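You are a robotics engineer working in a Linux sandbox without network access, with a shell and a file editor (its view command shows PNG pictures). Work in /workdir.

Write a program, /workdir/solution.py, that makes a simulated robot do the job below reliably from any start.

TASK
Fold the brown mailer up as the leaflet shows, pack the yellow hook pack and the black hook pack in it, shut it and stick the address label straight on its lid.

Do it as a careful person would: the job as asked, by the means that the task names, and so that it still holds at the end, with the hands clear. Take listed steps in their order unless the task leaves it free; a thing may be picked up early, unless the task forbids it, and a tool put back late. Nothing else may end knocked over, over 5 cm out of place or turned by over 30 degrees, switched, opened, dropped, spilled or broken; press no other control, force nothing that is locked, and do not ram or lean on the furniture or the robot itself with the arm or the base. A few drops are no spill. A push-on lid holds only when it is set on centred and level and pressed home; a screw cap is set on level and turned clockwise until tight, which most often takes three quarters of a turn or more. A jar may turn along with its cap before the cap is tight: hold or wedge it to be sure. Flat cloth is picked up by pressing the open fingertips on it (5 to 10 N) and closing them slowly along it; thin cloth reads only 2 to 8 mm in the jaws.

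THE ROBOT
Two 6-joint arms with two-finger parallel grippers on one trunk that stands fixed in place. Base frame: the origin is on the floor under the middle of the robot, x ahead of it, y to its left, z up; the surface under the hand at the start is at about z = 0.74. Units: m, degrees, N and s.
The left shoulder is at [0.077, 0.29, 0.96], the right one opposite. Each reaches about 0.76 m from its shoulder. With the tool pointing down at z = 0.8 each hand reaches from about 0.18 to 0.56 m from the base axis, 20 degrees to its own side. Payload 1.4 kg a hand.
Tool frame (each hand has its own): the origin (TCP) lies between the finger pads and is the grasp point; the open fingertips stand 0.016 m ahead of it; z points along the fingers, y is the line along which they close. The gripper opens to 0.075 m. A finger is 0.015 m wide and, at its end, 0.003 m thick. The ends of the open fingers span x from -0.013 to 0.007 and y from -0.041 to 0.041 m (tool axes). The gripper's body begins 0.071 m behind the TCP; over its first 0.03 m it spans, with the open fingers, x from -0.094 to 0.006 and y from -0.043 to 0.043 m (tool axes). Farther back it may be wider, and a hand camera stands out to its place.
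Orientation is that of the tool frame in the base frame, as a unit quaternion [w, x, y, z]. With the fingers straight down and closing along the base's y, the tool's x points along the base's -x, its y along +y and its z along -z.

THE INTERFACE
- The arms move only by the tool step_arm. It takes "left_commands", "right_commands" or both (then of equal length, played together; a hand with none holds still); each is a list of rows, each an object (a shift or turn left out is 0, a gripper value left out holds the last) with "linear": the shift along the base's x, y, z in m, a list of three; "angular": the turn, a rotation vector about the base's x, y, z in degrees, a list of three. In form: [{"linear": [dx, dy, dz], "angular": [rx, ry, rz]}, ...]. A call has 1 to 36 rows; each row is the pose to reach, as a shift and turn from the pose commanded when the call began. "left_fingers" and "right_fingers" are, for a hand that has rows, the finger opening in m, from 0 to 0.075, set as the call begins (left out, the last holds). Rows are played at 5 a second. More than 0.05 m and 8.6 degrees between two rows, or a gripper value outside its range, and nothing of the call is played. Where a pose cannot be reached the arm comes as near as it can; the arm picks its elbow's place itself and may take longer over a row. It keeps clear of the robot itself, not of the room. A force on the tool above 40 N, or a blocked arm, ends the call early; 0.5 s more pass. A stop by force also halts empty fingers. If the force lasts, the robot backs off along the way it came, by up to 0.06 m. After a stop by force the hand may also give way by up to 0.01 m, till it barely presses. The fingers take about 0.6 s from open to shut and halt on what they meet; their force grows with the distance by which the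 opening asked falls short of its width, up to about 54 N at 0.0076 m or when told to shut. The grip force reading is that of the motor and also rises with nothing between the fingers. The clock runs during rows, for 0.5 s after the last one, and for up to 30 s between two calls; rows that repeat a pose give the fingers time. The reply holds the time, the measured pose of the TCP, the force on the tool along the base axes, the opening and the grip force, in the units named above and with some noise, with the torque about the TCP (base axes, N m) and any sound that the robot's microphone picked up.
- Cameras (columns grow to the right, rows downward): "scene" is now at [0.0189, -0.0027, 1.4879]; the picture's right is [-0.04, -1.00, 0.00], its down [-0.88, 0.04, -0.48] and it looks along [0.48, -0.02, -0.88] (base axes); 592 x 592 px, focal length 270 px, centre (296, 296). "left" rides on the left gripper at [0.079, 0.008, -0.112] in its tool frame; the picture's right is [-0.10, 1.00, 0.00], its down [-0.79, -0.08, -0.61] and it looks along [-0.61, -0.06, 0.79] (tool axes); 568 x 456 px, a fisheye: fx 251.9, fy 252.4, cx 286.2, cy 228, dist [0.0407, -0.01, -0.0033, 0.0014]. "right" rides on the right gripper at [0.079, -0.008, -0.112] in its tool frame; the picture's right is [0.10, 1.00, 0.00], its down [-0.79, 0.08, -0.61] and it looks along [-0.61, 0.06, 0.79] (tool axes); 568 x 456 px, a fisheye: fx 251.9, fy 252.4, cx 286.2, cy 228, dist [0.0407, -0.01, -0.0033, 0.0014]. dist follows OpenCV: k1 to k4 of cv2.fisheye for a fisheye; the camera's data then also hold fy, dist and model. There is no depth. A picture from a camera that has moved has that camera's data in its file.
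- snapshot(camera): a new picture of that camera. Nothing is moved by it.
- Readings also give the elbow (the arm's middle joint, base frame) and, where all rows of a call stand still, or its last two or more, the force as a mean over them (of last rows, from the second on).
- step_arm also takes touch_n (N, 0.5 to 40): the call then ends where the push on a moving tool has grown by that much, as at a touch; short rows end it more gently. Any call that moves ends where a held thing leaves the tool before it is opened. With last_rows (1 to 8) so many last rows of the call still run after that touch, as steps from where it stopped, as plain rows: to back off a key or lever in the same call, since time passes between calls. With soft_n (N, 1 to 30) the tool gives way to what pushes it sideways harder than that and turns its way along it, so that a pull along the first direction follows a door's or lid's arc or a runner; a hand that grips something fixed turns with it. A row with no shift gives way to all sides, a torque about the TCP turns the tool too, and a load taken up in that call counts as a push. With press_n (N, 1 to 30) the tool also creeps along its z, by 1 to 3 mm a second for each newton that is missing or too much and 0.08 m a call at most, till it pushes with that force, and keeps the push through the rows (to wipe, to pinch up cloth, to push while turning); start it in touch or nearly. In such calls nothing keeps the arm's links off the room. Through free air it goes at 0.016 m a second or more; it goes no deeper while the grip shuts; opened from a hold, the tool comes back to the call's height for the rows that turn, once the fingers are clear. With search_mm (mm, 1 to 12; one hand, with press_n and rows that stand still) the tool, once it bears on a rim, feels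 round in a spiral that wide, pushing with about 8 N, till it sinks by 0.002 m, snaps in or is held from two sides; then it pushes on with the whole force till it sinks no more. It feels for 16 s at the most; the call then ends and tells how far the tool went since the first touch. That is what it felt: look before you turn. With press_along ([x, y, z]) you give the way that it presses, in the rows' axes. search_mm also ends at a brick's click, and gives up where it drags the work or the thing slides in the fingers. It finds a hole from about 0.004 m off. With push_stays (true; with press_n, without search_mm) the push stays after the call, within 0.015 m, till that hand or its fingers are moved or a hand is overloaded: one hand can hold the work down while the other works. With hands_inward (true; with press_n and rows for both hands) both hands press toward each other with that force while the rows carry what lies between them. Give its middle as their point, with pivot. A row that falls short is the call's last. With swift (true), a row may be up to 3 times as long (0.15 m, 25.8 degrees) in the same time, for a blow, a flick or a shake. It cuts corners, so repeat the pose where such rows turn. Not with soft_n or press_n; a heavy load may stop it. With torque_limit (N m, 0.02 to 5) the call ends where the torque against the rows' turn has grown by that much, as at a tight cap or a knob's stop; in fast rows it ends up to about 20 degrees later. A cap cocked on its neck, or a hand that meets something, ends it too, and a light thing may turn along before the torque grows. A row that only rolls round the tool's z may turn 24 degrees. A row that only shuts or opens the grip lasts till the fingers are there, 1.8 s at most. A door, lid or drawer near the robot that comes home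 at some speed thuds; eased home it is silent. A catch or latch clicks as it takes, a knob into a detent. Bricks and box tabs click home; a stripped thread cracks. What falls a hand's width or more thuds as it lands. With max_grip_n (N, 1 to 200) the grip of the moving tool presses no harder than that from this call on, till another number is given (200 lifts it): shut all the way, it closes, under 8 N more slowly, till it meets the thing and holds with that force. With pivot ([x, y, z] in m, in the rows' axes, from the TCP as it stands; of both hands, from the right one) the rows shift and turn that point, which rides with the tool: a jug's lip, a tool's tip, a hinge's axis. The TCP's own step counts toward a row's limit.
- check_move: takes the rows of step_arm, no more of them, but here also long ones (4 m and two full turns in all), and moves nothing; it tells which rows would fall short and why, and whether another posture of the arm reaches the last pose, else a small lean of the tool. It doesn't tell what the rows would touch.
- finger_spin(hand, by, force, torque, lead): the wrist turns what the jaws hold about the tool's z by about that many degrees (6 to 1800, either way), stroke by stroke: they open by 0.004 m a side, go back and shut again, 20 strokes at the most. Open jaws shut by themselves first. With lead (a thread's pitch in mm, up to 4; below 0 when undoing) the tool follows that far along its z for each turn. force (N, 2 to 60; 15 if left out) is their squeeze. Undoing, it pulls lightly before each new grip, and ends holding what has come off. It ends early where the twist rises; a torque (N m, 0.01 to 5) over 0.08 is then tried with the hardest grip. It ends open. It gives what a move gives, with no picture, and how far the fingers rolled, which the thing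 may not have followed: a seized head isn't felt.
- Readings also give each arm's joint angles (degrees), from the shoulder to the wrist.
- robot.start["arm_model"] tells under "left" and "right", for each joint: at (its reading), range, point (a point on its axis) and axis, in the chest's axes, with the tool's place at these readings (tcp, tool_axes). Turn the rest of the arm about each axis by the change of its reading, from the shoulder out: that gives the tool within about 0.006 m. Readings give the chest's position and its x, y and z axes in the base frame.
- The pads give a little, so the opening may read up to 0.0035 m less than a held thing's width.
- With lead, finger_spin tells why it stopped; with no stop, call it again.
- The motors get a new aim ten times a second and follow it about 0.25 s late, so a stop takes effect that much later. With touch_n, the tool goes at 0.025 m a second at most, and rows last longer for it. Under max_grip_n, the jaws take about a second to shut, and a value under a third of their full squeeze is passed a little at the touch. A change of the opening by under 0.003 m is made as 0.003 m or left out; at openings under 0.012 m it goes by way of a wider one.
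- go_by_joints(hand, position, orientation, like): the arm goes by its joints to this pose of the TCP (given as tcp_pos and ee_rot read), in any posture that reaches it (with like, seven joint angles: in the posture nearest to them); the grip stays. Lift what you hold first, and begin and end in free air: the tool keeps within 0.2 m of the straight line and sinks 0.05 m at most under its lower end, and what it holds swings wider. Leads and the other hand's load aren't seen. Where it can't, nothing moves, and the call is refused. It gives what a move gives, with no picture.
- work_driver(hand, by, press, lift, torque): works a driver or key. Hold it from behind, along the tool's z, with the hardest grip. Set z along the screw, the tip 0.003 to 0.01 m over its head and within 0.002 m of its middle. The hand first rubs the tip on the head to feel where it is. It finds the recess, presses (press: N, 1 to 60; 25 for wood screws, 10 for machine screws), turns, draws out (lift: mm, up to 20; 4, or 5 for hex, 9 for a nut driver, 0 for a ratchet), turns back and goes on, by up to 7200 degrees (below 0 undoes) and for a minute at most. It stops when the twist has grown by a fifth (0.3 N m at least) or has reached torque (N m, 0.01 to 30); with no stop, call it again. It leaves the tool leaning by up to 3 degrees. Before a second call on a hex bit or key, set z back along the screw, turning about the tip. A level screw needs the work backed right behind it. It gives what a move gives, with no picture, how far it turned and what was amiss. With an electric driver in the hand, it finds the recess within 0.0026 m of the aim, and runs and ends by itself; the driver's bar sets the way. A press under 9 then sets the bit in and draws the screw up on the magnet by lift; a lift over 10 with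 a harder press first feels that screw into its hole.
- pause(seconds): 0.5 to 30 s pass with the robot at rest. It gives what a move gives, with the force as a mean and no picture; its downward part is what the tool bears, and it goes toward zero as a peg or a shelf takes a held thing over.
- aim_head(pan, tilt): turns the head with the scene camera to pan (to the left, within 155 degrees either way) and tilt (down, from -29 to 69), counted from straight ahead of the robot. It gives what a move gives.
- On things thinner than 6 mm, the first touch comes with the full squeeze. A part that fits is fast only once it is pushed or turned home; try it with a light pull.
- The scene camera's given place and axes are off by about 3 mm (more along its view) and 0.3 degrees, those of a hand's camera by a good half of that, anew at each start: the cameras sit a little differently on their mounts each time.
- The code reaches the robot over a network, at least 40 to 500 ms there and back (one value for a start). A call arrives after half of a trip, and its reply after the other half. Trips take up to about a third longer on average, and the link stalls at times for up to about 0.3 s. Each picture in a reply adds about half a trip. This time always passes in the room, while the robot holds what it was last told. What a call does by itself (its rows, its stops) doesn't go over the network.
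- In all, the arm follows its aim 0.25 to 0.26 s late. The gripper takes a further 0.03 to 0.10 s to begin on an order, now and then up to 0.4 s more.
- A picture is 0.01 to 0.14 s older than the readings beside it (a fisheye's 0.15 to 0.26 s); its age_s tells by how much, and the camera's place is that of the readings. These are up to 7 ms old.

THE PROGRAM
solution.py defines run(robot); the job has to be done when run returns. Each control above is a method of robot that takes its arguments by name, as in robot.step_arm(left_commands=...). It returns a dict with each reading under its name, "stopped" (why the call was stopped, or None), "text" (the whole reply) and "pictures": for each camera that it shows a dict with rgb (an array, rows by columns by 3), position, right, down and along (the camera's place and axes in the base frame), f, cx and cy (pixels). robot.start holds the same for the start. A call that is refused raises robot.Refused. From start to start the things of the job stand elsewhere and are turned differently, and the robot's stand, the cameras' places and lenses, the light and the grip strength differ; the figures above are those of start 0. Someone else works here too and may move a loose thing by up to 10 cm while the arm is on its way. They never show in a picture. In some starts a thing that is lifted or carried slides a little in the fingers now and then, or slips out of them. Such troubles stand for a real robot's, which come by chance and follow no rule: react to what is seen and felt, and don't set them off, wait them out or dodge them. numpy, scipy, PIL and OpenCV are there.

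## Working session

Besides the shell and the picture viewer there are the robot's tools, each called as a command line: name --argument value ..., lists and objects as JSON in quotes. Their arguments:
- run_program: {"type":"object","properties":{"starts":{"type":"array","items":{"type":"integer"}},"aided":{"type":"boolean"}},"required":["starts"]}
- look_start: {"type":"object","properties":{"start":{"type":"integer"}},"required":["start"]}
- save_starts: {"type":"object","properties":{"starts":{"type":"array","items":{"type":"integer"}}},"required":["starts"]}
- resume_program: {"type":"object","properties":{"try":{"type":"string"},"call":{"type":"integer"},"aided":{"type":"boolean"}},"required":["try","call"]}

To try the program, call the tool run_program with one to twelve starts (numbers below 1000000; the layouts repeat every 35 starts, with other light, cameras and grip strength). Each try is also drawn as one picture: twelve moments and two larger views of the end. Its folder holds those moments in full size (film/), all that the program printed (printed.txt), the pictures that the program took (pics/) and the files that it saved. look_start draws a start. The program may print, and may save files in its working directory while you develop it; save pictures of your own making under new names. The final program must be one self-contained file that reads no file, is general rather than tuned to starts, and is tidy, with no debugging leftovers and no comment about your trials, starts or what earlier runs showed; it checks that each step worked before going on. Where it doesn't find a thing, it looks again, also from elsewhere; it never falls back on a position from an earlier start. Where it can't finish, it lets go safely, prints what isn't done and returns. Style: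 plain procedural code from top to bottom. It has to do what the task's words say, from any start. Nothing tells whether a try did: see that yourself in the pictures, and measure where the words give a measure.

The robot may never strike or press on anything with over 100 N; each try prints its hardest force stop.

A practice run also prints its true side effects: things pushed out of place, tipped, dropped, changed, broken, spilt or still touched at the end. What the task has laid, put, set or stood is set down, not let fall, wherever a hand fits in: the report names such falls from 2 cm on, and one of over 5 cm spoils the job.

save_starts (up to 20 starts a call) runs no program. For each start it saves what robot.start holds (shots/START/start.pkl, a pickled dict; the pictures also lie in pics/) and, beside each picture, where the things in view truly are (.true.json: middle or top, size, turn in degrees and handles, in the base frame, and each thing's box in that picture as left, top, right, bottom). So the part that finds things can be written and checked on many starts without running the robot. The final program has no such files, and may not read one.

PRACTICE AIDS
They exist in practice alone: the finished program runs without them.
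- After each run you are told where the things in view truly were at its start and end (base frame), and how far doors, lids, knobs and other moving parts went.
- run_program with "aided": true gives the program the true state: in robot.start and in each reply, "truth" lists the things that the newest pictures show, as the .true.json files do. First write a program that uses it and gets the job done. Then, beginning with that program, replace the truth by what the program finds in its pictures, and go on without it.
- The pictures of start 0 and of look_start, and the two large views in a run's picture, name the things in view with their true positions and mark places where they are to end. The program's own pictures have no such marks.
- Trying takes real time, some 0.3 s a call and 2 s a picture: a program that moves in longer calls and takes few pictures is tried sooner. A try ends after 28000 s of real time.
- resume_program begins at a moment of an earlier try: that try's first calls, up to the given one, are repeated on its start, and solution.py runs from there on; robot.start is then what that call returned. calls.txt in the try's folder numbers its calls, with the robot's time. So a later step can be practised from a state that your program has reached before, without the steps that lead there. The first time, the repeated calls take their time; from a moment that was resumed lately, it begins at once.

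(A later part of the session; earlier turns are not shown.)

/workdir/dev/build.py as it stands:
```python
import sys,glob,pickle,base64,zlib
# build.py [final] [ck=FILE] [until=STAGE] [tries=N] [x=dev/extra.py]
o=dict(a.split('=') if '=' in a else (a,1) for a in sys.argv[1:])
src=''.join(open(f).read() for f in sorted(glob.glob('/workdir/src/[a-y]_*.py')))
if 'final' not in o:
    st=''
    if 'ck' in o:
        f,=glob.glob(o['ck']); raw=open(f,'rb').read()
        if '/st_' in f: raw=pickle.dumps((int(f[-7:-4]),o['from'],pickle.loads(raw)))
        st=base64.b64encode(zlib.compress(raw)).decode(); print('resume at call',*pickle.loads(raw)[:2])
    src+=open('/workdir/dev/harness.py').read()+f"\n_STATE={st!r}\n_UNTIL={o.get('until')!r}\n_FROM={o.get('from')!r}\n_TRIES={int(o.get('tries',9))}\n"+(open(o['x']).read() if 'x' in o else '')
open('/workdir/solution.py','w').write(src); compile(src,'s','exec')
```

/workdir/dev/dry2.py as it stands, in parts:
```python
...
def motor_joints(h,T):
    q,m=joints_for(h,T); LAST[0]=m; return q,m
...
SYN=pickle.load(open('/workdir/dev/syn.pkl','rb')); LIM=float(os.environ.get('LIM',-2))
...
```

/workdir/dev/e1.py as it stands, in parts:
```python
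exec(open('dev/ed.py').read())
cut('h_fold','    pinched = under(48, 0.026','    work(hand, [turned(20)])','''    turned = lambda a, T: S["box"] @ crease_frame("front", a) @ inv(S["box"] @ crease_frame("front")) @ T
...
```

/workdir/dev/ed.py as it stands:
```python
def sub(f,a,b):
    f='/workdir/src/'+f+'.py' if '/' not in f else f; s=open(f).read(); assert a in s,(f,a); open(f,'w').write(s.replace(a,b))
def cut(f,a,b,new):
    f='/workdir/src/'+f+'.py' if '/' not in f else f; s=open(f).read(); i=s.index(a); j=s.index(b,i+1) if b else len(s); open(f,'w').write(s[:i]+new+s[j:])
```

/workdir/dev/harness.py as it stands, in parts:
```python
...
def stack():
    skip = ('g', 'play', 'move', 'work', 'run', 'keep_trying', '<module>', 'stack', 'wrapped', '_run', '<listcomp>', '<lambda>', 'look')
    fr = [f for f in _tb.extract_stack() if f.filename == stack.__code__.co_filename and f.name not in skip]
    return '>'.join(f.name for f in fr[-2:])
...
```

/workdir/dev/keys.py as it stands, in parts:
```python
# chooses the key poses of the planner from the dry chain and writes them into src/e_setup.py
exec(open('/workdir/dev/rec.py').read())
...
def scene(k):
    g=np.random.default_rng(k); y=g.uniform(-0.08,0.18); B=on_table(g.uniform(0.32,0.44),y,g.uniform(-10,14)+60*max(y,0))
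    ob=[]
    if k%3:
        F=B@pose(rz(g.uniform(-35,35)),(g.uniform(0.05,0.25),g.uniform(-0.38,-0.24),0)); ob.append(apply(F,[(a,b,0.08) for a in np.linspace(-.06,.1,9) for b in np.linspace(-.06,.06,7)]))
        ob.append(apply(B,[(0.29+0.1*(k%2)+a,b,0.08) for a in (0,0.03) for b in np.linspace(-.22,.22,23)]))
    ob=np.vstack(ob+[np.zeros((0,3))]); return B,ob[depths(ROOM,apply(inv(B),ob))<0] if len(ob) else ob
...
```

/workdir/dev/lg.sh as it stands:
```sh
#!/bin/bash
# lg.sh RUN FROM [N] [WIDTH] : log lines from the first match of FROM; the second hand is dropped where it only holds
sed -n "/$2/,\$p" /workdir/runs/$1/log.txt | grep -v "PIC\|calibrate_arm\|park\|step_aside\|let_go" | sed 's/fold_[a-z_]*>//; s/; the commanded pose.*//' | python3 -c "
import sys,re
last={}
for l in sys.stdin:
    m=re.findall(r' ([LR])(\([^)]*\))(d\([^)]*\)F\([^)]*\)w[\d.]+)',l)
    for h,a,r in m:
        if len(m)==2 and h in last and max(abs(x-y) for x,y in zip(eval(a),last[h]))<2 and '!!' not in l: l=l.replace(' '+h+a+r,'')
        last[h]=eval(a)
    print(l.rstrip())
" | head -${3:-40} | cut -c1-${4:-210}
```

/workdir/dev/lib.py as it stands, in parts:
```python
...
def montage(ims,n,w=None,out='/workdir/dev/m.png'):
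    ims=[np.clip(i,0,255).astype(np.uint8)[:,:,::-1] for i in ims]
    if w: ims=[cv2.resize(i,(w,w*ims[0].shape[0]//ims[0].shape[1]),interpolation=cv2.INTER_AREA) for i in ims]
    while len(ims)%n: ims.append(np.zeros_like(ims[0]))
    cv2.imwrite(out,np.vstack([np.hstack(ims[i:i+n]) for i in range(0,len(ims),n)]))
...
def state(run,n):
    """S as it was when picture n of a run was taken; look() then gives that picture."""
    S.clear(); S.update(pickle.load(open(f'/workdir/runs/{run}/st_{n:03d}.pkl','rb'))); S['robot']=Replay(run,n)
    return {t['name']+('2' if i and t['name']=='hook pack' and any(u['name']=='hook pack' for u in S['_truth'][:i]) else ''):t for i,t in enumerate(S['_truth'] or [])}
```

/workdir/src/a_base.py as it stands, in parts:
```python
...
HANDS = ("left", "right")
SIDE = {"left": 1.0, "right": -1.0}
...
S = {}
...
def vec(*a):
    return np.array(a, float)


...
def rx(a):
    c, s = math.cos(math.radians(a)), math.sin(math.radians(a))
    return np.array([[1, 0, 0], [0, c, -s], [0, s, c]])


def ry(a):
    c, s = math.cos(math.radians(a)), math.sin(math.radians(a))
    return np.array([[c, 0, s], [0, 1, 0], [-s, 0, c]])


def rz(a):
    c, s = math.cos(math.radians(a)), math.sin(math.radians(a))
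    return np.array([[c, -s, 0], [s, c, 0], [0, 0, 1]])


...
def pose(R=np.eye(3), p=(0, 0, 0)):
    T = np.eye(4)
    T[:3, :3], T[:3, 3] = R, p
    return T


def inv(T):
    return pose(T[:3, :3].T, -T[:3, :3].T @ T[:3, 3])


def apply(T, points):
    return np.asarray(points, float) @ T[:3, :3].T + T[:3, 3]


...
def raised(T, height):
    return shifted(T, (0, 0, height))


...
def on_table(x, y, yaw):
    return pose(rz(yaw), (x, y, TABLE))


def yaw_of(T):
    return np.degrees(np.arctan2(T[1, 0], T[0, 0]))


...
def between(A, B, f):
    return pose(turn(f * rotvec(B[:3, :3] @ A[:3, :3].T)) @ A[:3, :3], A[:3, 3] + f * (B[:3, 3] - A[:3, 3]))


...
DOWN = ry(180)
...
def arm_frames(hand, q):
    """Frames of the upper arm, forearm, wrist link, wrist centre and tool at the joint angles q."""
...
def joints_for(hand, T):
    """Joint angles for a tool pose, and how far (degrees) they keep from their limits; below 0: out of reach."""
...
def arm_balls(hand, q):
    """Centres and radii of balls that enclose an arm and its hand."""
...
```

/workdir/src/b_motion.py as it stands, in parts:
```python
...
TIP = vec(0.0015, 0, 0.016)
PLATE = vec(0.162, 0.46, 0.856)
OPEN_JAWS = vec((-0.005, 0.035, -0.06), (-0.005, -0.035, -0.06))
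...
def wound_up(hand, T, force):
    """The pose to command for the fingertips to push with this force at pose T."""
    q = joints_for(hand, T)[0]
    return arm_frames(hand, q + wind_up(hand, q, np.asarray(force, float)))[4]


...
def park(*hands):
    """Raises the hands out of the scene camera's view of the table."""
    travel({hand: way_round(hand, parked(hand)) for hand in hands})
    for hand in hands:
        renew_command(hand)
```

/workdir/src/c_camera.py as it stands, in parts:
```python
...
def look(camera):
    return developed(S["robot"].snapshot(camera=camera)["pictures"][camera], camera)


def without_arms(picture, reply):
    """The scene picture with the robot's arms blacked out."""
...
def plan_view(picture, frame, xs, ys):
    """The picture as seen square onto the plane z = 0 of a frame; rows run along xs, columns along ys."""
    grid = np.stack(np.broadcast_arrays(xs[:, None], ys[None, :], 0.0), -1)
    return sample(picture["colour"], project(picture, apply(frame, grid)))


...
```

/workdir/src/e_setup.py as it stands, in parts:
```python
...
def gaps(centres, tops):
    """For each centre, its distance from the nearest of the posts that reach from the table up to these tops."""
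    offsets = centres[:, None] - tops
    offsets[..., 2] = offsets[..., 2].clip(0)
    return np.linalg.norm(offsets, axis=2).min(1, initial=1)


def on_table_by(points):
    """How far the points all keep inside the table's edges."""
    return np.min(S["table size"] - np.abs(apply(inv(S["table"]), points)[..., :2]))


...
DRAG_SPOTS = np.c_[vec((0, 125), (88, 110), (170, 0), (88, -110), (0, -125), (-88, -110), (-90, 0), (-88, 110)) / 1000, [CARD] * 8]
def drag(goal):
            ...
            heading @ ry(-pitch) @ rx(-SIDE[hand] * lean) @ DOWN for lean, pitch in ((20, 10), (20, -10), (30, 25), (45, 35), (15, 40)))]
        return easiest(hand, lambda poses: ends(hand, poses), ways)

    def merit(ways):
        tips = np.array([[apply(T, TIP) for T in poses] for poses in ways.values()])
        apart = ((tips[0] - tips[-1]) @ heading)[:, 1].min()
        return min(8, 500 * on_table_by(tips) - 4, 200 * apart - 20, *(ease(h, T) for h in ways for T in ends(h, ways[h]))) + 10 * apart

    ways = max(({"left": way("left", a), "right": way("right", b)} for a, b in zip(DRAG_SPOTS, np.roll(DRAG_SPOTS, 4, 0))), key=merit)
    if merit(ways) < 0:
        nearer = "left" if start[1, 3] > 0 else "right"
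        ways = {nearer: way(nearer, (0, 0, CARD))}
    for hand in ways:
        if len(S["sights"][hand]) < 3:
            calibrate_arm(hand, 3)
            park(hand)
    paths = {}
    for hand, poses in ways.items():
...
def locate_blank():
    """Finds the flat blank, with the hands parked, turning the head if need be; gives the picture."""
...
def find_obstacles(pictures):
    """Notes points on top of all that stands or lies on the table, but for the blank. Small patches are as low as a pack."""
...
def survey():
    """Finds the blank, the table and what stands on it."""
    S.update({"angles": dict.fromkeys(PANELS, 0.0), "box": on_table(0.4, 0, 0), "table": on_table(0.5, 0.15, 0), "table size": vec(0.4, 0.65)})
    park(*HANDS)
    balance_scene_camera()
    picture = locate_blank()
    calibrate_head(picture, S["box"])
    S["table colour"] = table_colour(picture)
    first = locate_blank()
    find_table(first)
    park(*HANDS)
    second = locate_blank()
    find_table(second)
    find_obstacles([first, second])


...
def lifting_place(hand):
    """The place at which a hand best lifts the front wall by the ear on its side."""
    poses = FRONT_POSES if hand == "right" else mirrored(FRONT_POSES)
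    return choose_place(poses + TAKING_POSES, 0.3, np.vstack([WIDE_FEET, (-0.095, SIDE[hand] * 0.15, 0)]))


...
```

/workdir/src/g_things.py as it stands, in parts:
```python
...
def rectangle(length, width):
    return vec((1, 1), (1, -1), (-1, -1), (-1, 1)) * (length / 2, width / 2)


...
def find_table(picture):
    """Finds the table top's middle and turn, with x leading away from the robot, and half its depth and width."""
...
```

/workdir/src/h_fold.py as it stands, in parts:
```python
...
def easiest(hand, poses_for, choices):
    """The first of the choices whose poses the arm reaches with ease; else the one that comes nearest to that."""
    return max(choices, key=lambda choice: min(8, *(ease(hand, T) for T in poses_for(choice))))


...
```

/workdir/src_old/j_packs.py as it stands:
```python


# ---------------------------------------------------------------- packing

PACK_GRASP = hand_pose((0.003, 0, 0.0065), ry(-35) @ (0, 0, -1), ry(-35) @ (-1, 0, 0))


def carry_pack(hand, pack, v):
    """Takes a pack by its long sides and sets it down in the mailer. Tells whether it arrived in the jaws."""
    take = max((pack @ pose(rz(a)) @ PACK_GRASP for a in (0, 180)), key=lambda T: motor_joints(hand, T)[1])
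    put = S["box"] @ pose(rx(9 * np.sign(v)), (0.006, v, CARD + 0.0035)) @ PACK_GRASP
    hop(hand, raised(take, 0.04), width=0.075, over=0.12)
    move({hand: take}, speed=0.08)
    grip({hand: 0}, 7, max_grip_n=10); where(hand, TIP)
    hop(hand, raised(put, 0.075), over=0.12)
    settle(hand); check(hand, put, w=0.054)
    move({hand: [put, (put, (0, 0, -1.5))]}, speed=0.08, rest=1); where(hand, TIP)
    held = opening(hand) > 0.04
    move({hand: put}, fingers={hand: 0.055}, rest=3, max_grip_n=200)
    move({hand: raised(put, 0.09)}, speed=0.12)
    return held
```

```bash
cd /workdir; cat src/j_packs.py src/m_job.py; export OMP_NUM_THREADS=1 OPENBLAS_NUM_THREADS=1; python3 dev/build.py tries=3; LIM=-3 python3 dev/dry2.py 4 15 19 27
```

```text
# ---------------------------------------------------------------- packing

PACKING_PITCH, TURNING_PITCHES = 41, (0, 15, 30, 41, -15)
PACK_VOTES = {"yellow": yellow_vote, "black": black_vote}


def seek(what, find, hand):
    """Looks for a thing with the scene camera and a hand's camera, from one lookout after the other."""
    lookouts = [swung(hand, pose(DOWN, (x, SIDE[hand] * y, 1)), yaw_of(S["table"])) for x, y in ((0.29, 0.32), (0.42, 0.26), (0.42, 0.38), (0.25, 0.2))]
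    park(*HANDS)
    for lookout in [None] + [T for T in lookouts if ease(hand, T, mailer_edges()) > 0]:
        if lookout is not None:
            go_round(hand, lookout)
        for camera in ("scene", hand):
            found = find(without_arms(look(camera), S["reply"]) if camera == "scene" else look(camera))
            if found is not None:
                return found
    raise Failed(f"the {what} was not found")


def packed():
    """For each pack that lies in the mailer, how far it lies left of the middle."""
    park(*HANDS)
    if track("lid") < 0.7:
        find_mailer()
    picture, floor, found = look("scene"), raised(S["box"], CARD), {}
    starts = [vec(*x) for x in itertools.product((-16, 0, 16), range(-48, 49, 16), range(0, 180, 45))]
    for colour, vote_of in PACK_VOTES.items():
        x, agreement = fit_solids([picture], vote_of, floor[:3, 3], 0.12, lambda x: [apply(nudged(floor, x), PACK)], vec(6, 6, 10), starts)
        if agreement > 0.25 and abs(x[0]) < 35 and abs(x[1]) < 60:
            found[colour] = x[1] / 1000
    return found


def on_pack(pitch, yaw=0):
    """The pose, in a pack's frame, of jaws that hold it by its long sides."""
    return pose(rz(yaw)) @ hand_pose((0.003, 0, 0.0065), ry(-pitch) @ (0, 0, -1), ry(-pitch) @ (-1, 0, 0))


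def room_to_take(hand, T, mailer):
    return min(8, *(ease(hand, U, mailer) for U in (T, raised(T, 0.09))))


def pack_grasp(hand, pack, pitches):
    """Of the ways to take a pack at these pitches, the one with most room, in the pack's frame; and that room."""
    mailer, grasps = mailer_edges(), [on_pack(pitch, yaw) for pitch in pitches for yaw in (0, 180)]
    return max(((grasp, room_to_take(hand, pack @ grasp, mailer)) for grasp in grasps), key=lambda way: way[1])


def take_pack(hand, colour, pack, grasp):
    """Looks at a pack from close by and grips it."""
    go_round(hand, raised(pack @ grasp, 0.09), 0.075)
    seen, agreement = fit_pack(look(hand), pack)
    require(agreement > 0.6 and distance(seen, pack) < 0.02, f"the {colour} pack is no longer where it was")
    move({hand: [raised(seen @ grasp, 0.04), seen @ grasp]}, speed=0.08)
    grip({hand: 0}, 7, max_grip_n=10)
    require(0.042 < opening(hand) < 0.053, f"the {colour} pack was not caught")
    S["carried"] = seen @ grasp


def put_down(hand, T, width):
    move({hand: [raised(T, 0.06), T, (T, (0, 0, -1.5))]}, speed=0.08, rest=1)
    move({hand: T}, fingers={hand: width}, rest=3, max_grip_n=200)
    del S["carried"]


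def room_to_lay(place, others, mailer):
    """How far a pack at this place keeps from the table's edges, the mailer and the other packs, in steps of 2 mm."""
    return 500 * min(on_table_by(place[:3, 3]) - 0.06, np.linalg.norm((mailer - place[:3, 3])[:, :2], axis=1).min() - 0.06,
                     *(distance(place, T) - 0.095 for T in others))


def turn_pack(hand, colour, pack, others):
    """Takes a pack from above and sets it down so that the hand can take it at the pitch needed for packing."""
    grasp, mailer = pack_grasp(hand, pack, TURNING_PITCHES)[0], mailer_edges()
    places = [shifted(pack, (dx, dy, 0)) @ pose(rz(yaw)) for dx in (0, -0.07, 0.07, -0.14) for dy in (0, 0.07, -0.07) for yaw in range(0, 360, 30)]
    place = max(places, key=lambda place: min(room_to_lay(place, others, mailer) + 6, room_to_take(hand, place @ grasp, mailer),
                                              pack_grasp(hand, place, [PACKING_PITCH])[1]) - 10 * distance(place, pack))
    take_pack(hand, colour, pack, grasp)
    move({hand: raised(S["carried"], 0.09)})
    go_round(hand, raised(place @ grasp, 0.09))
    put_down(hand, raised(place @ grasp, 0.002), 0.075)
    move({hand: raised(place @ grasp, 0.12)})


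def draw_pack(hand, pack, others):
    """Hooks the shut fingertips over the far edge of a pack and draws it to where it can be taken."""
    mailer, toward = mailer_edges(), np.degrees(np.arctan2(pack[1, 3] - 0.3 * SIDE[hand], pack[0, 3] - 0.06))

    def hook(heading, roll):
        R = rz(heading) @ ry(-45) @ rz(-SIDE[hand] * roll)
        edge = 1 / np.max(np.abs(rz(heading)[:, 0] @ pack[:3, :2]) / PACK[:, :2].max(0))
        return hand_pose(pack[:3, 3] + rz(heading) @ (edge + 0.015, 0, 0.009), R @ (0, 0, -1), R @ (-1, 0, 0))

    def merit(way):
        T, pull = way
        rooms = [room_to_take(hand, T, mailer) + 4, room_to_take(hand, shifted(T, pull), mailer),
                 pack_grasp(hand, shifted(pack, pull), TURNING_PITCHES)[1] - 3, *(room_to_lay(shifted(pack, f * pull), others, mailer) + 5 for f in (0.5, 1))]
        return np.dot(np.minimum(np.array(rooms) - 5, 0), (4, 4, 1, 0.5, 1)) - 10 * np.linalg.norm(pull)

    T, pull = max(((hook(toward + a, roll), rz(toward + a) @ (-length, 0, 0))
                   for a in range(-60, 61, 15) for roll in (90, 45, -90) for length in (0.07, 0.12, 0.17)), key=merit)
    require(room_to_take(hand, T, mailer) > -4, "a pack is out of reach")
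    go_round(hand, raised(T, 0.09), 0)
    move({hand: [T, (T, (0, 0, -1.5)), (shifted(T, pull), vec(0, 0, -1.5) + unit(pull)), raised(shifted(T, 0.95 * pull), 0.09)]}, speed=0.07)


def ready_pack(hand, colour):
    """Finds a pack and, if need be, draws it closer and turns it. Gives its pose and the grasp for packing it."""
    for moves_left in range(4, -1, -1):
        pack = seek(colour + " pack", lambda picture: find_pack(colour, picture), hand)
        grasp, room = pack_grasp(hand, pack, [PACKING_PITCH])
        if room > 0:
            return pack, grasp
        require(moves_left, f"the {colour} pack could not be laid ready")
        park(*HANDS)
        picture = without_arms(look("scene"), S["reply"])
        others = [T for T in (find_pack(c, picture) for c in PACK_VOTES if c != colour) if T is not None]
        if pack_grasp(hand, pack, TURNING_PITCHES)[1] > 0:
            turn_pack(hand, colour, pack, others)
        else:
            draw_pack(hand, pack, others)


def carry_in(colour, v):
    """Takes a pack by its long sides and sets it down in the mailer, this far left of the middle."""
    hand = "left"
    take_pack(hand, colour, *ready_pack(hand, colour))
    put = S["box"] @ pose(rx(9 * np.sign(v)), (0.002, v, CARD + 0.0035)) @ on_pack(PACKING_PITCH)
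    before = shifted(put, along_box((-0.035, 0, 0.1)))
    move({hand: raised(S["carried"], 0.09)})
    go_round(hand, before)
    require(opening(hand) > 0.04, f"the {colour} pack slipped out of the fingers")
    move({hand: raised(put, 0.09)})
    put_down(hand, put, 0.055)
    move({hand: [raised(put, 0.05), before]}, speed=0.12)


def put_in_pack(colour):
    inside = packed()
    if colour not in inside:
        carry_in(colour, 0.032 if sum(inside.values()) < 0 else -0.032)
        require(colour in packed(), f"the {colour} pack is not in the mailer")


# ---------------------------------------------------------------- the job

def keep_trying(step, *args):
    """Does a step; where it fails, clears the hands, finds the mailer again and starts the step anew."""
    for attempt in range(4):
        try:
            if attempt:
                clear_hands()
            if attempt and step is not survey:
                find_mailer()
            return step(*args)
        except (Failed, S["robot"].Refused) as trouble:
            print(f"Setback: {trouble}.")
    raise Failed


def clear_hands():
    """Sets down a pack that is carried, lets go of the mailer and takes both hands up. An arm that meets something
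    on the way swings inward first."""
    S.pop("hold", None)
    for hand in HANDS:
        for inward in (0, 5, 10):
            try:
                if hand == "left" and "carried" in S and opening(hand) > 0.04:
                    hop(hand, raised(S["carried"], 0.004), 0.1)
                S.pop("carried", None)
                S["aim"][hand], S["push"][hand] = tool(hand), np.zeros(3)
                move({hand: S["aim"][hand]})
                grip({hand: min(0.075, opening(hand) + 0.02)}, max_grip_n=200)
                clear = backed(S["aim"][hand], 0.05)
                if not inward and clear[2, 3] < TABLE + 0.3 and ease(hand, clear) > min(0, ease(hand, S["aim"][hand])) - 3:
                    move({hand: clear})
                up = swung(hand, at_least(S["aim"][hand], 0.1), -SIDE[hand] * inward)
                move({hand: easiest(hand, lambda T: [T], [between(up, parked(hand), f) for f in (0, 0.1, 0.2, 0.3)])})
                park(hand)
                break
            except (Failed, S["robot"].Refused) as trouble:
                print(f"While clearing the {hand} hand: {trouble}.")


def fold_front_wall():
    if S["angles"]["front"] < 10:
        lift_front_wall(make_ready())
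    if S["angles"]["front"] < 42:
        raise_front_wall()


def fold_back_wall():
    fold_front_wall()
    if S["angles"]["back"] < 32:
        lift_lid(choose_place(LID_POSES + TAKING_POSES, 0.28, WIDE_FEET)[0])
    raise_back_wall()
    if S["angles"]["back"] < 74:
        raise_back_wall()
    require(S["angles"]["back"] > 66, "the back wall did not stay up")


def run(robot):
    steps = [("survey the table", survey), ("fold the front wall", fold_front_wall), ("fold the back wall", fold_back_wall),
             ("fold the left side", fold_side, "left"), ("fold the right side", fold_side, "right"), ("press the sides home", press_sides),
             ("pack the yellow hook pack", put_in_pack, "yellow"), ("pack the black hook pack", put_in_pack, "black"),
             ("fold the left wing", fold_wing, "left"), ("fold the right wing", fold_wing, "right"), ("fold the tuck flap", fold_flap),
             ("shut the lid", shut_lid), ("stick the label on", stick_label)]
    begin(robot)
    try:
        while steps:
            keep_trying(*steps[0][1:])
            steps.pop(0)
    except Failed:
        print(f"Giving up. Not done: {', '.join(step[0] for step in steps)}.")
    clear_hands()
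4 d(37,26,6)(43,10,12)(42,9,5)(42,10,5)(39,13,-3)
    -8 card l pack_yellow:packed>park (30, 55, 165)
15 dd(36,29,5)(37,18,7)(42,10,6)(41,10,6)FAILED a pack is out of reach(39,13,-3)
    -40 j r front_wall:raise_front_wall>let_go (22, -63, 88)
19 ddddddFAILED the blank could not be slid to its place(48,11,82)ddddddFAILED the blank could not be slid to its place(48,11,82)(44,8,4)(44,13,5)draw(44,5,-3)
    -110 j r side_left:fold_side>hold_front_wall (-130, 43, 23)
    -13 obs l side_left:fold_side>fold_back_ear (87, 151, -33)
    -13 obs r side_right:fold_back_ear>hop (79, -170, 44)
    -6 wall l pack_black:seek>park (169, 282, 251)
27 d(36,29,-4)(42,20,15)(41,17,7)(38,21,11)turnFAILED a pack is out of reach(44,14,-1)
    -13 j r stick_label:stick_label>lay_label (272, -41, 75)
    -5 j l shut_lid:shut_lid>go (56, 120, 229)
    -5 j l wing_left:crease_wing>hop (75, 147, 144)
    -5 j l side_left:fold_back_ear>hop (84, 170, 53)
```

```bash
cd /workdir; cat > dev/t_d.py <<'EOF'
exec(open('/workdir/dev/dry2.py').read().split("if __name__")[0])
def parts(hand,T,mailer=np.zeros((0,3))):
    read, margin = motor_joints(hand, T)
    q = joints_for(hand, T)[0]
    (centres, radii), (thought, _) = arm_balls(hand, q), arm_balls(hand, read)
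    x, y, _ = (apply(inv(S["table"]), centres[4:]) + np.r_[S["table size"] * (1, -1), 0]).T
    wall = np.minimum(-y, np.hypot((x - 0.04).clip(0), (-0.09 - y).clip(0))) - np.r_[0.098, radii[5:] + 0.018]
    centres, radii = np.vstack([apply(T, OPEN_JAWS), centres[10:]]), np.r_[0.028, 0.028, radii[10:]]
    thought = np.vstack([apply(arm_frames(hand, read)[4], OPEN_JAWS), thought[10:]])
    plate = (np.stack([centres, thought]) * (1, SIDE[hand], 1) - PLATE).max(2) - np.r_[0.04, 0.04, 0.8 * radii[2:]]
    things, card = gaps(centres[:-2], S["obstacles"]) - radii[:-2], gaps(centres, mailer) - radii
    return dict(j=round(margin),plate=round(500*plate.min()),wall=round(500*wall.min()),things=round(500*things.min()),card=round(500*card.min()))
def load(s):
    global packs,lab
    d,packs,lab=SYN[s]; S.clear(); S.update(pickle.loads(pickle.dumps(d))); park(*HANDS)
if __name__=='__main__':
  for s in (15,27,4,19):
    load(s); print(s,'table',S['table'][:2,3].round(3),round(yaw_of(S['table'])),S['table size'],'box',S['box'][:2,3].round(3),round(yaw_of(S['box'])))
    for p in packs: print('  pack',p[:2,3].round(3),round(yaw_of(p)),'in table',apply(inv(S['table']),p[:3,3])[:2].round(3))
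EOF
python3 dev/t_d.py; ls runs/103_start15 runs/103_start19 | head -60
```

```text
15 table [0.5 0.3] 45 [0.3 0.5] box [0.3 0.2] 42
  pack [0.3 0.6] -3 in table [0.  0.3]
  pack [0.1 0.6] -13 in table [-0.1  0.5]
27 table [0.5 0.4] 45 [0.3 0.5] box [0.4 0.4] -16
  pack [0.2 0.5] 26 in table [-0.2  0.3]
  pack [0.1 0.6] -55 in table [-0.1  0.5]
4 table [0.5 0.3] 45 [0.3 0.5] box [0.4 0.2] 31
  pack [0.2 0.5] -63 in table [-0.1  0.3]
  pack [0.3 0.6] 138 in table [0.  0.3]
19 table [0.7 0. ] 0 [0.3 0.5] box [0.5 0.1] 132
  pack [0.5 0.4] -172 in table [-0.2  0.4]
  pack [0.7 0.5] 56 in table [-0.   0.4]
runs/103_start15:
calls.txt
ck_000_survey.pkl
ck_006_fold_front_wall.pkl
film
film.png
log.txt
pics
printed.txt
solution.py
st_002.pkl
st_003.pkl
st_004.pkl
st_006.pkl
st_008.pkl
st_009.pkl
st_011.pkl
st_013.pkl
st_018.pkl
st_020.pkl
st_021.pkl
st_023.pkl
st_024.pkl
st_026.pkl
st_028.pkl
st_034.pkl
st_039.pkl
st_044.pkl
st_046.pkl
st_048.pkl
st_050.pkl
st_052.pkl
st_054.pkl
st_057.pkl
st_059.pkl
st_061.pkl
st_063.pkl
st_065.pkl
st_067.pkl
st_091.pkl
st_092.pkl
st_095.pkl
st_113.pkl
st_114.pkl
st_119.pkl
st_122.pkl
st_129.pkl

runs/103_start19:
calls.txt
ck_000_survey.pkl
ck_006_fold_front_wall.pkl
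ck_101_fold_back_wall.pkl
ck_165_fold_side_left.pkl
ck_202_fold_side_right.pkl
ck_256_press_sides.pkl
ck_264_put_in_pack_yellow.pkl
ck_282_put_in_pack_black.pkl
ck_306_fold_wing_left.pkl
ck_331_fold_wing_right.pkl
```

```bash
cd /workdir; cat >> dev/t_d.py <<'EOF'
EOF
sed -i 's/^def parts/np.set_printoptions(precision=3,suppress=True)\ndef parts/' dev/t_d.py; python3 dev/t_d.py; cat > dev/t_d2.py <<'EOF'
__name__='x'
exec(open('/workdir/dev/t_d.py').read())
load(19)
places={h:lifting_place(h) for h in HANDS}
goal=places['right'][0]; print(goal[:2,3],yaw_of(goal))
start, twist = S["box"], yaw_of(inv(S["box"]) @ goal)
goal = goal @ pose(rz(np.clip(twist, -50, 50) - twist))
heading = rz(np.degrees(np.arctan2(start[1, 3], start[0, 3])))
down = vec(0, 0, -7)
ends = lambda hand, poses: [U for T in (poses[0], poses[-1]) for U in (T, raised(T, 0.07), wound_up(hand, T, down))]
def way(hand, spot):
    tips = [apply(between(start, goal, f), spot) for f in np.linspace(0, 1, 7)]
    ways = [[pose(R, tip - R @ TIP) for tip in tips] for R in (heading @ ry(-pitch) @ rx(-SIDE[hand] * lean) @ DOWN for lean, pitch in ((20, 10), (20, -10), (30, 25), (45, 35), (15, 40)))]
    return easiest(hand, lambda poses: ends(hand, poses), ways)
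for a,b in zip(DRAG_SPOTS, np.roll(DRAG_SPOTS, 4, 0)):
    ways={"left": way("left", a), "right": way("right", b)}
    tips = np.array([[apply(T, TIP) for T in poses] for poses in ways.values()])
    apart = ((tips[0] - tips[-1]) @ heading)[:, 1].min()
    print(a[:2],round(500 * on_table_by(tips) - 4), round(200 * apart - 20),[(h,min((min(parts(h,T).items(),key=lambda t:t[1]) for T in ends(h,ways[h])),key=lambda t:t[1])) for h in ways])
EOF
python3 dev/t_d2.py
```

```text
15 table [0.512 0.34 ] 45 [0.326 0.495] box [0.281 0.243] 42
  pack [0.327 0.56 ] -3 in table [0.023 0.287]
  pack [0.146 0.635] -13 in table [-0.052  0.468]
27 table [0.54 0.39] 45 [0.325 0.506] box [0.407 0.397] -16
  pack [0.184 0.468] 26 in table [-0.197  0.307]
  pack [0.119 0.631] -55 in table [-0.127  0.468]
4 table [0.508 0.338] 45 [0.325 0.488] box [0.378 0.232] 31
  pack [0.224 0.516] -63 in table [-0.074  0.327]
  pack [0.327 0.571] 138 in table [0.037 0.293]
19 table [0.702 0.035] 0 [0.323 0.545] box [0.531 0.07 ] 132
  pack [0.52  0.397] -172 in table [-0.182  0.362]
  pack [0.66  0.462] 56 in table [-0.042  0.427]
[0.479 0.107] -1.414703641601306
[0.    0.125] -17 -48 [('left', ('plate', 27)), ('right', ('j', -45))]
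[0.088 0.11 ] -7 -16 [('left', ('plate', 41)), ('right', ('j', -50))]
[0.17 0.  ] 14 23 [('left', ('things', 20)), ('right', ('j', 11))]
[ 0.088 -0.11 ] -15 2 [('left', ('things', 30)), ('right', ('plate', 6))]
[ 0.    -0.125] -17 -33 [('left', ('j', 32)), ('right', ('things', 33))]
[-0.088 -0.11 ] -7 -66 [('left', ('j', 21)), ('right', ('plate', 34))]
[-0.09  0.  ] 14 -72 [('left', ('j', 32)), ('right', ('j', -27))]
[-0.088  0.11 ] -15 -74 [('left', ('plate', 11)), ('right', ('j', -39))]
```

```bash
cd /workdir; sed -i 's/^start, twist = S\["box"\], yaw_of/S["box"]=on_table(.48,.11,82)\nstart, twist = S["box"], yaw_of/' dev/t_d2.py; python3 dev/t_d2.py; dev/lg.sh 103_start19 "drag|box" 14 170 2>/dev/null | head -20; cat src/g_things.py | head -50; ls runs/103_start15/pics | head -5
```

```text
[0.479 0.107] -1.414703641601306
[0.    0.125] -16 -2 [('left', ('plate', 26)), ('right', ('j', -6))]
[0.088 0.11 ] -2 29 [('left', ('things', 20)), ('right', ('j', 12))]
[0.17 0.  ] 7 -3 [('left', ('things', 21)), ('right', ('j', 31))]
[ 0.088 -0.11 ] -25 -50 [('left', ('j', 35)), ('right', ('plate', 32))]
[ 0.    -0.125] -16 -67 [('left', ('j', 43)), ('right', ('plate', 25))]
[-0.088 -0.11 ] -2 -76 [('left', ('j', 43)), ('right', ('j', -14))]
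[-0.09  0.  ] 7 -69 [('left', ('plate', 48)), ('right', ('j', -74))]
[-0.088  0.11 ] -25 -37 [('left', ('plate', 21)), ('right', ('j', -51))]


# ---------------------------------------------------------------- the table, the packs and the label
# A pack's frame: origin on the table under its middle, x along it.
# The label's frame: origin in its middle, x along it toward the end that lies on the feeder.

def rectangle(length, width):
    return vec((1, 1), (1, -1), (-1, -1), (-1, 1)) * (length / 2, width / 2)


PACK = np.array([(x, y, z) for x, y in rectangle(0.072, 0.048) for z in (0, 0.018)])
LABEL = np.c_[rectangle(0.085, 0.06), np.zeros(4)]
FEEDER_TOP = 0.075


def find_table(picture):
    """Finds the table top's middle and turn, with x leading away from the robot, and half its depth and width."""
    cell, top = 0.005, S["table colour"]
    xs, ys = np.arange(-0.3, 1.5, cell), np.arange(-0.9, 1.3, cell)
    rgb = plan_view(picture, on_table(0, 0, 0), xs, ys)
    mask = (np.abs(rgb / (rgb.sum(-1, keepdims=True) + 1) - top / top.sum()).max(-1) < 0.025) & (rgb.sum(-1) > 0.62 * top.sum())
    mask = cv2.morphologyEx(mask.astype(np.uint8), cv2.MORPH_OPEN, np.ones((7, 7)))
    near = np.hypot(xs[:, None] - S["box"][0, 3], ys - S["box"][1, 3]) < 0.4
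    _, parts, stats, _ = cv2.connectedComponentsWithStats(mask)
    cells = np.argwhere(np.isin(parts, parts[near & (mask > 0)]) & (stats[parts, 4] * cell ** 2 > 0.01))
    require(len(cells), "the table is not in sight")
    (i, j), size, yaw = cv2.minAreaRect(cells)
    x, y, yaw = xs[0] + i * cell, ys[0] + j * cell, yaw + 90 * (size[0] > size[1])
    S["table"] = on_table(x, y, yaw + 180 * (rz(yaw)[:2, 0] @ (x, y) < 0))
    S["table size"] = np.sort(size) * cell / 2


def is_dark(rgb):
    table = rgb[is_table(rgb) > 0.9]
    level = np.median(table.sum(-1)) if len(table) > 100 else 280
    return (1 - is_table(rgb)) * ramp(rgb.sum(-1) / level, 0.8, 0.6), level


def white_vote(rgb):
    """1 on white paper, also between the bars of its print, and -1 elsewhere."""
    white = (1 - is_table(rgb)) * ramp(np.abs(warmth(rgb)), 0.09, 0.05) * ramp(rgb.sum(-1) / is_dark(rgb)[1], 1.05, 1.55)
    return 2 * cv2.morphologyEx(white.astype(np.float32), cv2.MORPH_CLOSE, np.ones((5, 5))) - 1


def yellow_vote(rgb):
    return 2 * cv2.morphologyEx(is_yellow(rgb).astype(np.float32), cv2.MORPH_CLOSE, np.ones((7, 7))) - 1


def black_vote(rgb):
    black = (1 - is_table(rgb)) * ramp(warmth(rgb), 0.07, 0.04)
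000_left.json
000_left.png
000_right.json
000_right.png
000_scene.json
```

```bash
cd /workdir; python3 - <<'EOF'
exec(open('dev/ed.py').read())
sub('src/e_setup.py','''    ways = max(({"left": way("left", a), "right": way("right", b)} for a, b in zip(DRAG_SPOTS, np.roll(DRAG_SPOTS, 4, 0))), key=merit)
''','''    pairs = itertools.product(*([way(hand, spot) for spot in DRAG_SPOTS] for hand in HANDS))
    ways = max((dict(zip(HANDS, pair)) for pair in pairs), key=merit)
''')
EOF
ls runs/103_start15/pics | grep scene | head -8; cat > dev/t_d3.py <<'EOF'
exec(open('/workdir/dev/lib.py').read())
from PIL import Image
ims=[]
for r in ('103_start15','103_start27'):
    f=sorted(glob.glob(f'/workdir/runs/{r}/pics/*scene.png'))[4]; ims.append(np.array(Image.open(f).convert('RGB')))
Image.fromarray(np.hstack(ims)).save('/workdir/dev/m.png')
EOF
python3 dev/t_d3.py
```

```text
000_scene.json
000_scene.png
002_scene.json
002_scene.png
003_scene.json
003_scene.png
004_scene.json
004_scene.png
```

View /workdir/dev/m.png

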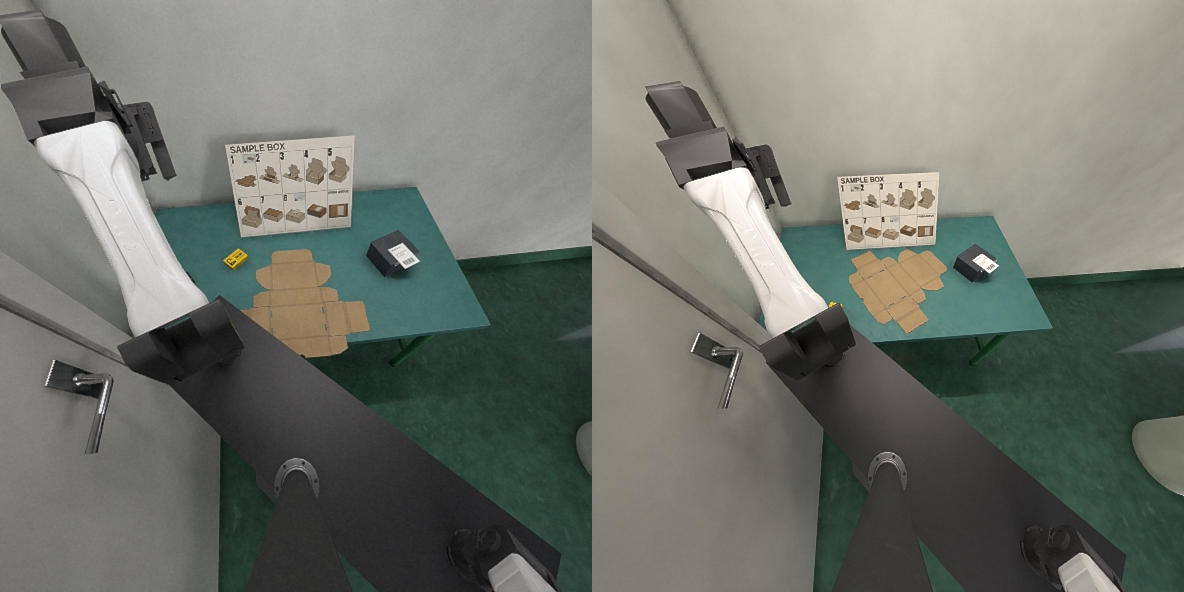

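```bash
cd /workdir; cat dev/upd_syn.py; cat dev/lib.py | head -50; head -12 runs/103_start15/calls.txt | cut -c1-150; python3 - <<'EOF'
exec(open('dev/ed.py').read())
sub('src/g_things.py','def find_table(picture):','def find_table(pictures):')
sub('src/g_things.py','    rgb = plan_view(picture, on_table(0, 0, 0), xs, ys)\n','    rgb = np.max([plan_view(picture, on_table(0, 0, 0), xs, ys) for picture in pictures], 0)\n')
sub('src/e_setup.py','''    first = locate_blank()
    find_table(first)
    park(*HANDS)
    second = locate_blank()
    find_table(second)
    find_obstacles([first, second])''','''    pictures = [locate_blank()]
    find_table(pictures)
    park(*HANDS)
    pictures.append(locate_blank())
    find_table(pictures)
    find_obstacles(pictures)''')
EOF
grep -n "find_table" src/* dev/*.py | head
```

```text
import pickle,glob,numpy as np
SYN=pickle.load(open('/workdir/dev/syn.pkl','rb')); done=[]
for s in range(35):
    for d in sorted(glob.glob(f'/workdir/runs/1[0-9][0-9]_start{s}'))[::-1]:
        c=glob.glob(d+'/ck_*_fold_front_wall.pkl')
        if c:
            R=pickle.load(open(c[0],'rb'))[2]
            for k in ('table','table size','obstacles','box'): SYN[s][0][k]=R[k]
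            done.append(s); break
print(done); pickle.dump(SYN,open('/workdir/dev/syn.pkl','wb'))
import sys,glob,pickle,time,json
exec(''.join(open(f).read() for f in sorted(glob.glob('/workdir/src/[a-y]_*.py'))))
np.set_printoptions(precision=1, suppress=True, linewidth=200)
def load(f):
    p=json.load(open(f[:-4]+'.json')); p['rgb']=cv2.imread(f)[:,:,::-1].copy(); return p
class Fake:
    def __init__(s,n): s.start=pickle.load(open(f'/workdir/shots/{n}/start.pkl','rb')); s.pic=s.start['pictures']
    def snapshot(s,camera): return {'pictures':s.pic}
def fake(n):
    S.clear(); r=Fake(n); begin(r); balance_scene_camera(); S['table']=on_table(0.5,0.15,0); S['table size']=vec(.4,.65); S['angles']={n:0. for n in PANELS}; return r
def montage(ims,n,w=None,out='/workdir/dev/m.png'):
    ims=[np.clip(i,0,255).astype(np.uint8)[:,:,::-1] for i in ims]
    if w: ims=[cv2.resize(i,(w,w*ims[0].shape[0]//ims[0].shape[1]),interpolation=cv2.INTER_AREA) for i in ims]
    while len(ims)%n: ims.append(np.zeros_like(ims[0]))
    cv2.imwrite(out,np.vstack([np.hstack(ims[i:i+n]) for i in range(0,len(ims),n)]))
def overlay(picture,solids,centre,radius,text=''):
    rgb,pixels=gaze(picture,centre,radius); im=(255*(np.clip(rgb,0,255)/255)**0.7).astype(np.uint8).copy()
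    m=silhouette(solids,pixels,rgb.shape[:2]); im[(cv2.dilate(m,np.ones((3,3)))-m)>0]=(255,0,0)
    cv2.putText(im,text,(4,16),0,0.5,(255,255,0),1); return im
def box_solids():
    pl=placings(); return [apply(S['box']@pl[n],c) for n,(_,_,c) in PANELS.items()]

class Replay:
    def __init__(s,run,n):
        s.run=run; k=sorted(glob.glob(f'/workdir/runs/{run}/st_*.pkl')).index(f'/workdir/runs/{run}/st_{n:03d}.pkl')
        num=lambda f:int(f.split('/')[-1].split('_')[0]); L=sorted(glob.glob(f'/workdir/runs/{run}/pics/*.png'),key=num); s.f=L[len(L)-len(glob.glob(f'/workdir/runs/{run}/st_*.pkl')):][k]
    def snapshot(s,camera): return {'pictures':{camera:load(s.f)}}
def state(run,n):
    """S as it was when picture n of a run was taken; look() then gives that picture."""
    S.clear(); S.update(pickle.load(open(f'/workdir/runs/{run}/st_{n:03d}.pkl','rb'))); S['robot']=Replay(run,n)
    return {t['name']+('2' if i and t['name']=='hook pack' and any(u['name']=='hook pack' for u in S['_truth'][:i]) else ''):t for i,t in enumerate(S['_truth'] or [])}
1 4.0 s step_arm
2 4.2 s snapshot
3 4.5 s snapshot
4 4.9 s snapshot
5 9.1 s step_arm
6 9.3 s snapshot
7 17.9 s step_arm
8 18.0 s snapshot
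9 18.3 s snapshot
10 22.6 s step_arm
11 22.8 s snapshot
12 25.5 s step_arm
src/e_setup.py:138:    find_table(pictures)
src/e_setup.py:141:    find_table(pictures)
src/g_things.py:16:def find_table(pictures):
dev/t_all.py:9:    S['table colour']=table_colour(pic); find_table(pic); find_obstacles(pic)
dev/t_tab.py:5:    balance_scene_camera(); t=time.time(); p=locate_blank(); calibrate_head(p,S['box']); p=locate_blank(); S['table colour']=table_colour(p); find_table(p); find_obstacles(p)
dev/t_things.py:4:    r=fake(n); p=without_arms(look('scene'),r.start); t=time.time(); find_table([p])
dev/x_data.py:4:    find_table([p]); print('table',S['table'][:2,3]*1000,'%.1f'%yaw_of(S['table']),S['table size']*1000)
```

```bash
cd /workdir; cat > dev/t_d4.py <<'EOF'
exec(open('/workdir/dev/lib.py').read())
np.set_printoptions(precision=3,suppress=True)
ims=[]; SYN=pickle.load(open('/workdir/dev/syn.pkl','rb'))
for r in ('103_start15','103_start27','103_start4','103_start19','103_start26','103_start3'):
    P=[]
    for n in (4,6):
        state(r,n); P.append(without_arms(look('scene'),S['reply']))
    find_table(P[:1]); a=(S['table'][:2,3],round(yaw_of(S['table']),1),S['table size'])
    find_table(P); print(r,*a,'|',S['table'][:2,3],round(yaw_of(S['table']),1),S['table size']); find_obstacles(P)
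    for k in ('table','table size','obstacles'): SYN[int(r.split('start')[1])][0][k]=S[k]
    xs,ys=np.arange(-.5,.5,.004),np.arange(-.75,.75,.004)
    if len(ims)<3:
        im=np.max([plan_view(p,S['table'],xs,ys) for p in P],0).clip(0,255).astype(np.uint8).copy()
        sx,sy=S['table size']; cv2.rectangle(im,(int((.75-sy)/.004),int((.5-sx)/.004)),(int((.75+sy)/.004),int((.5+sx)/.004)),(255,0,0),1); ims.append(im[::-1,::-1])
montage(ims,3); pickle.dump(SYN,open('/workdir/dev/syn.pkl','wb'))
EOF
python3 dev/t_d4.py
```

```text
103_start15 [0.477 0.376] 44.8 [0.326 0.545] | [0.477 0.376] 44.7 [0.326 0.545]
103_start27 [0.511 0.419] 45.0 [0.325 0.546] | [0.511 0.419] 45.0 [0.325 0.546]
103_start4 [0.484 0.359] 45.0 [0.324 0.52 ] | [0.485 0.359] 44.8 [0.324 0.52 ]
103_start19 [0.702 0.035] -0.0 [0.323 0.545] | [0.702 0.035] -0.0 [0.323 0.545]
103_start26 [0.512 0.132] -0.0 [0.323 0.547] | [0.512 0.132] -0.0 [0.323 0.547]
103_start3 [0.605 0.085] -0.0 [0.32  0.545] | [0.605 0.085] -0.0 [0.32  0.545]
```

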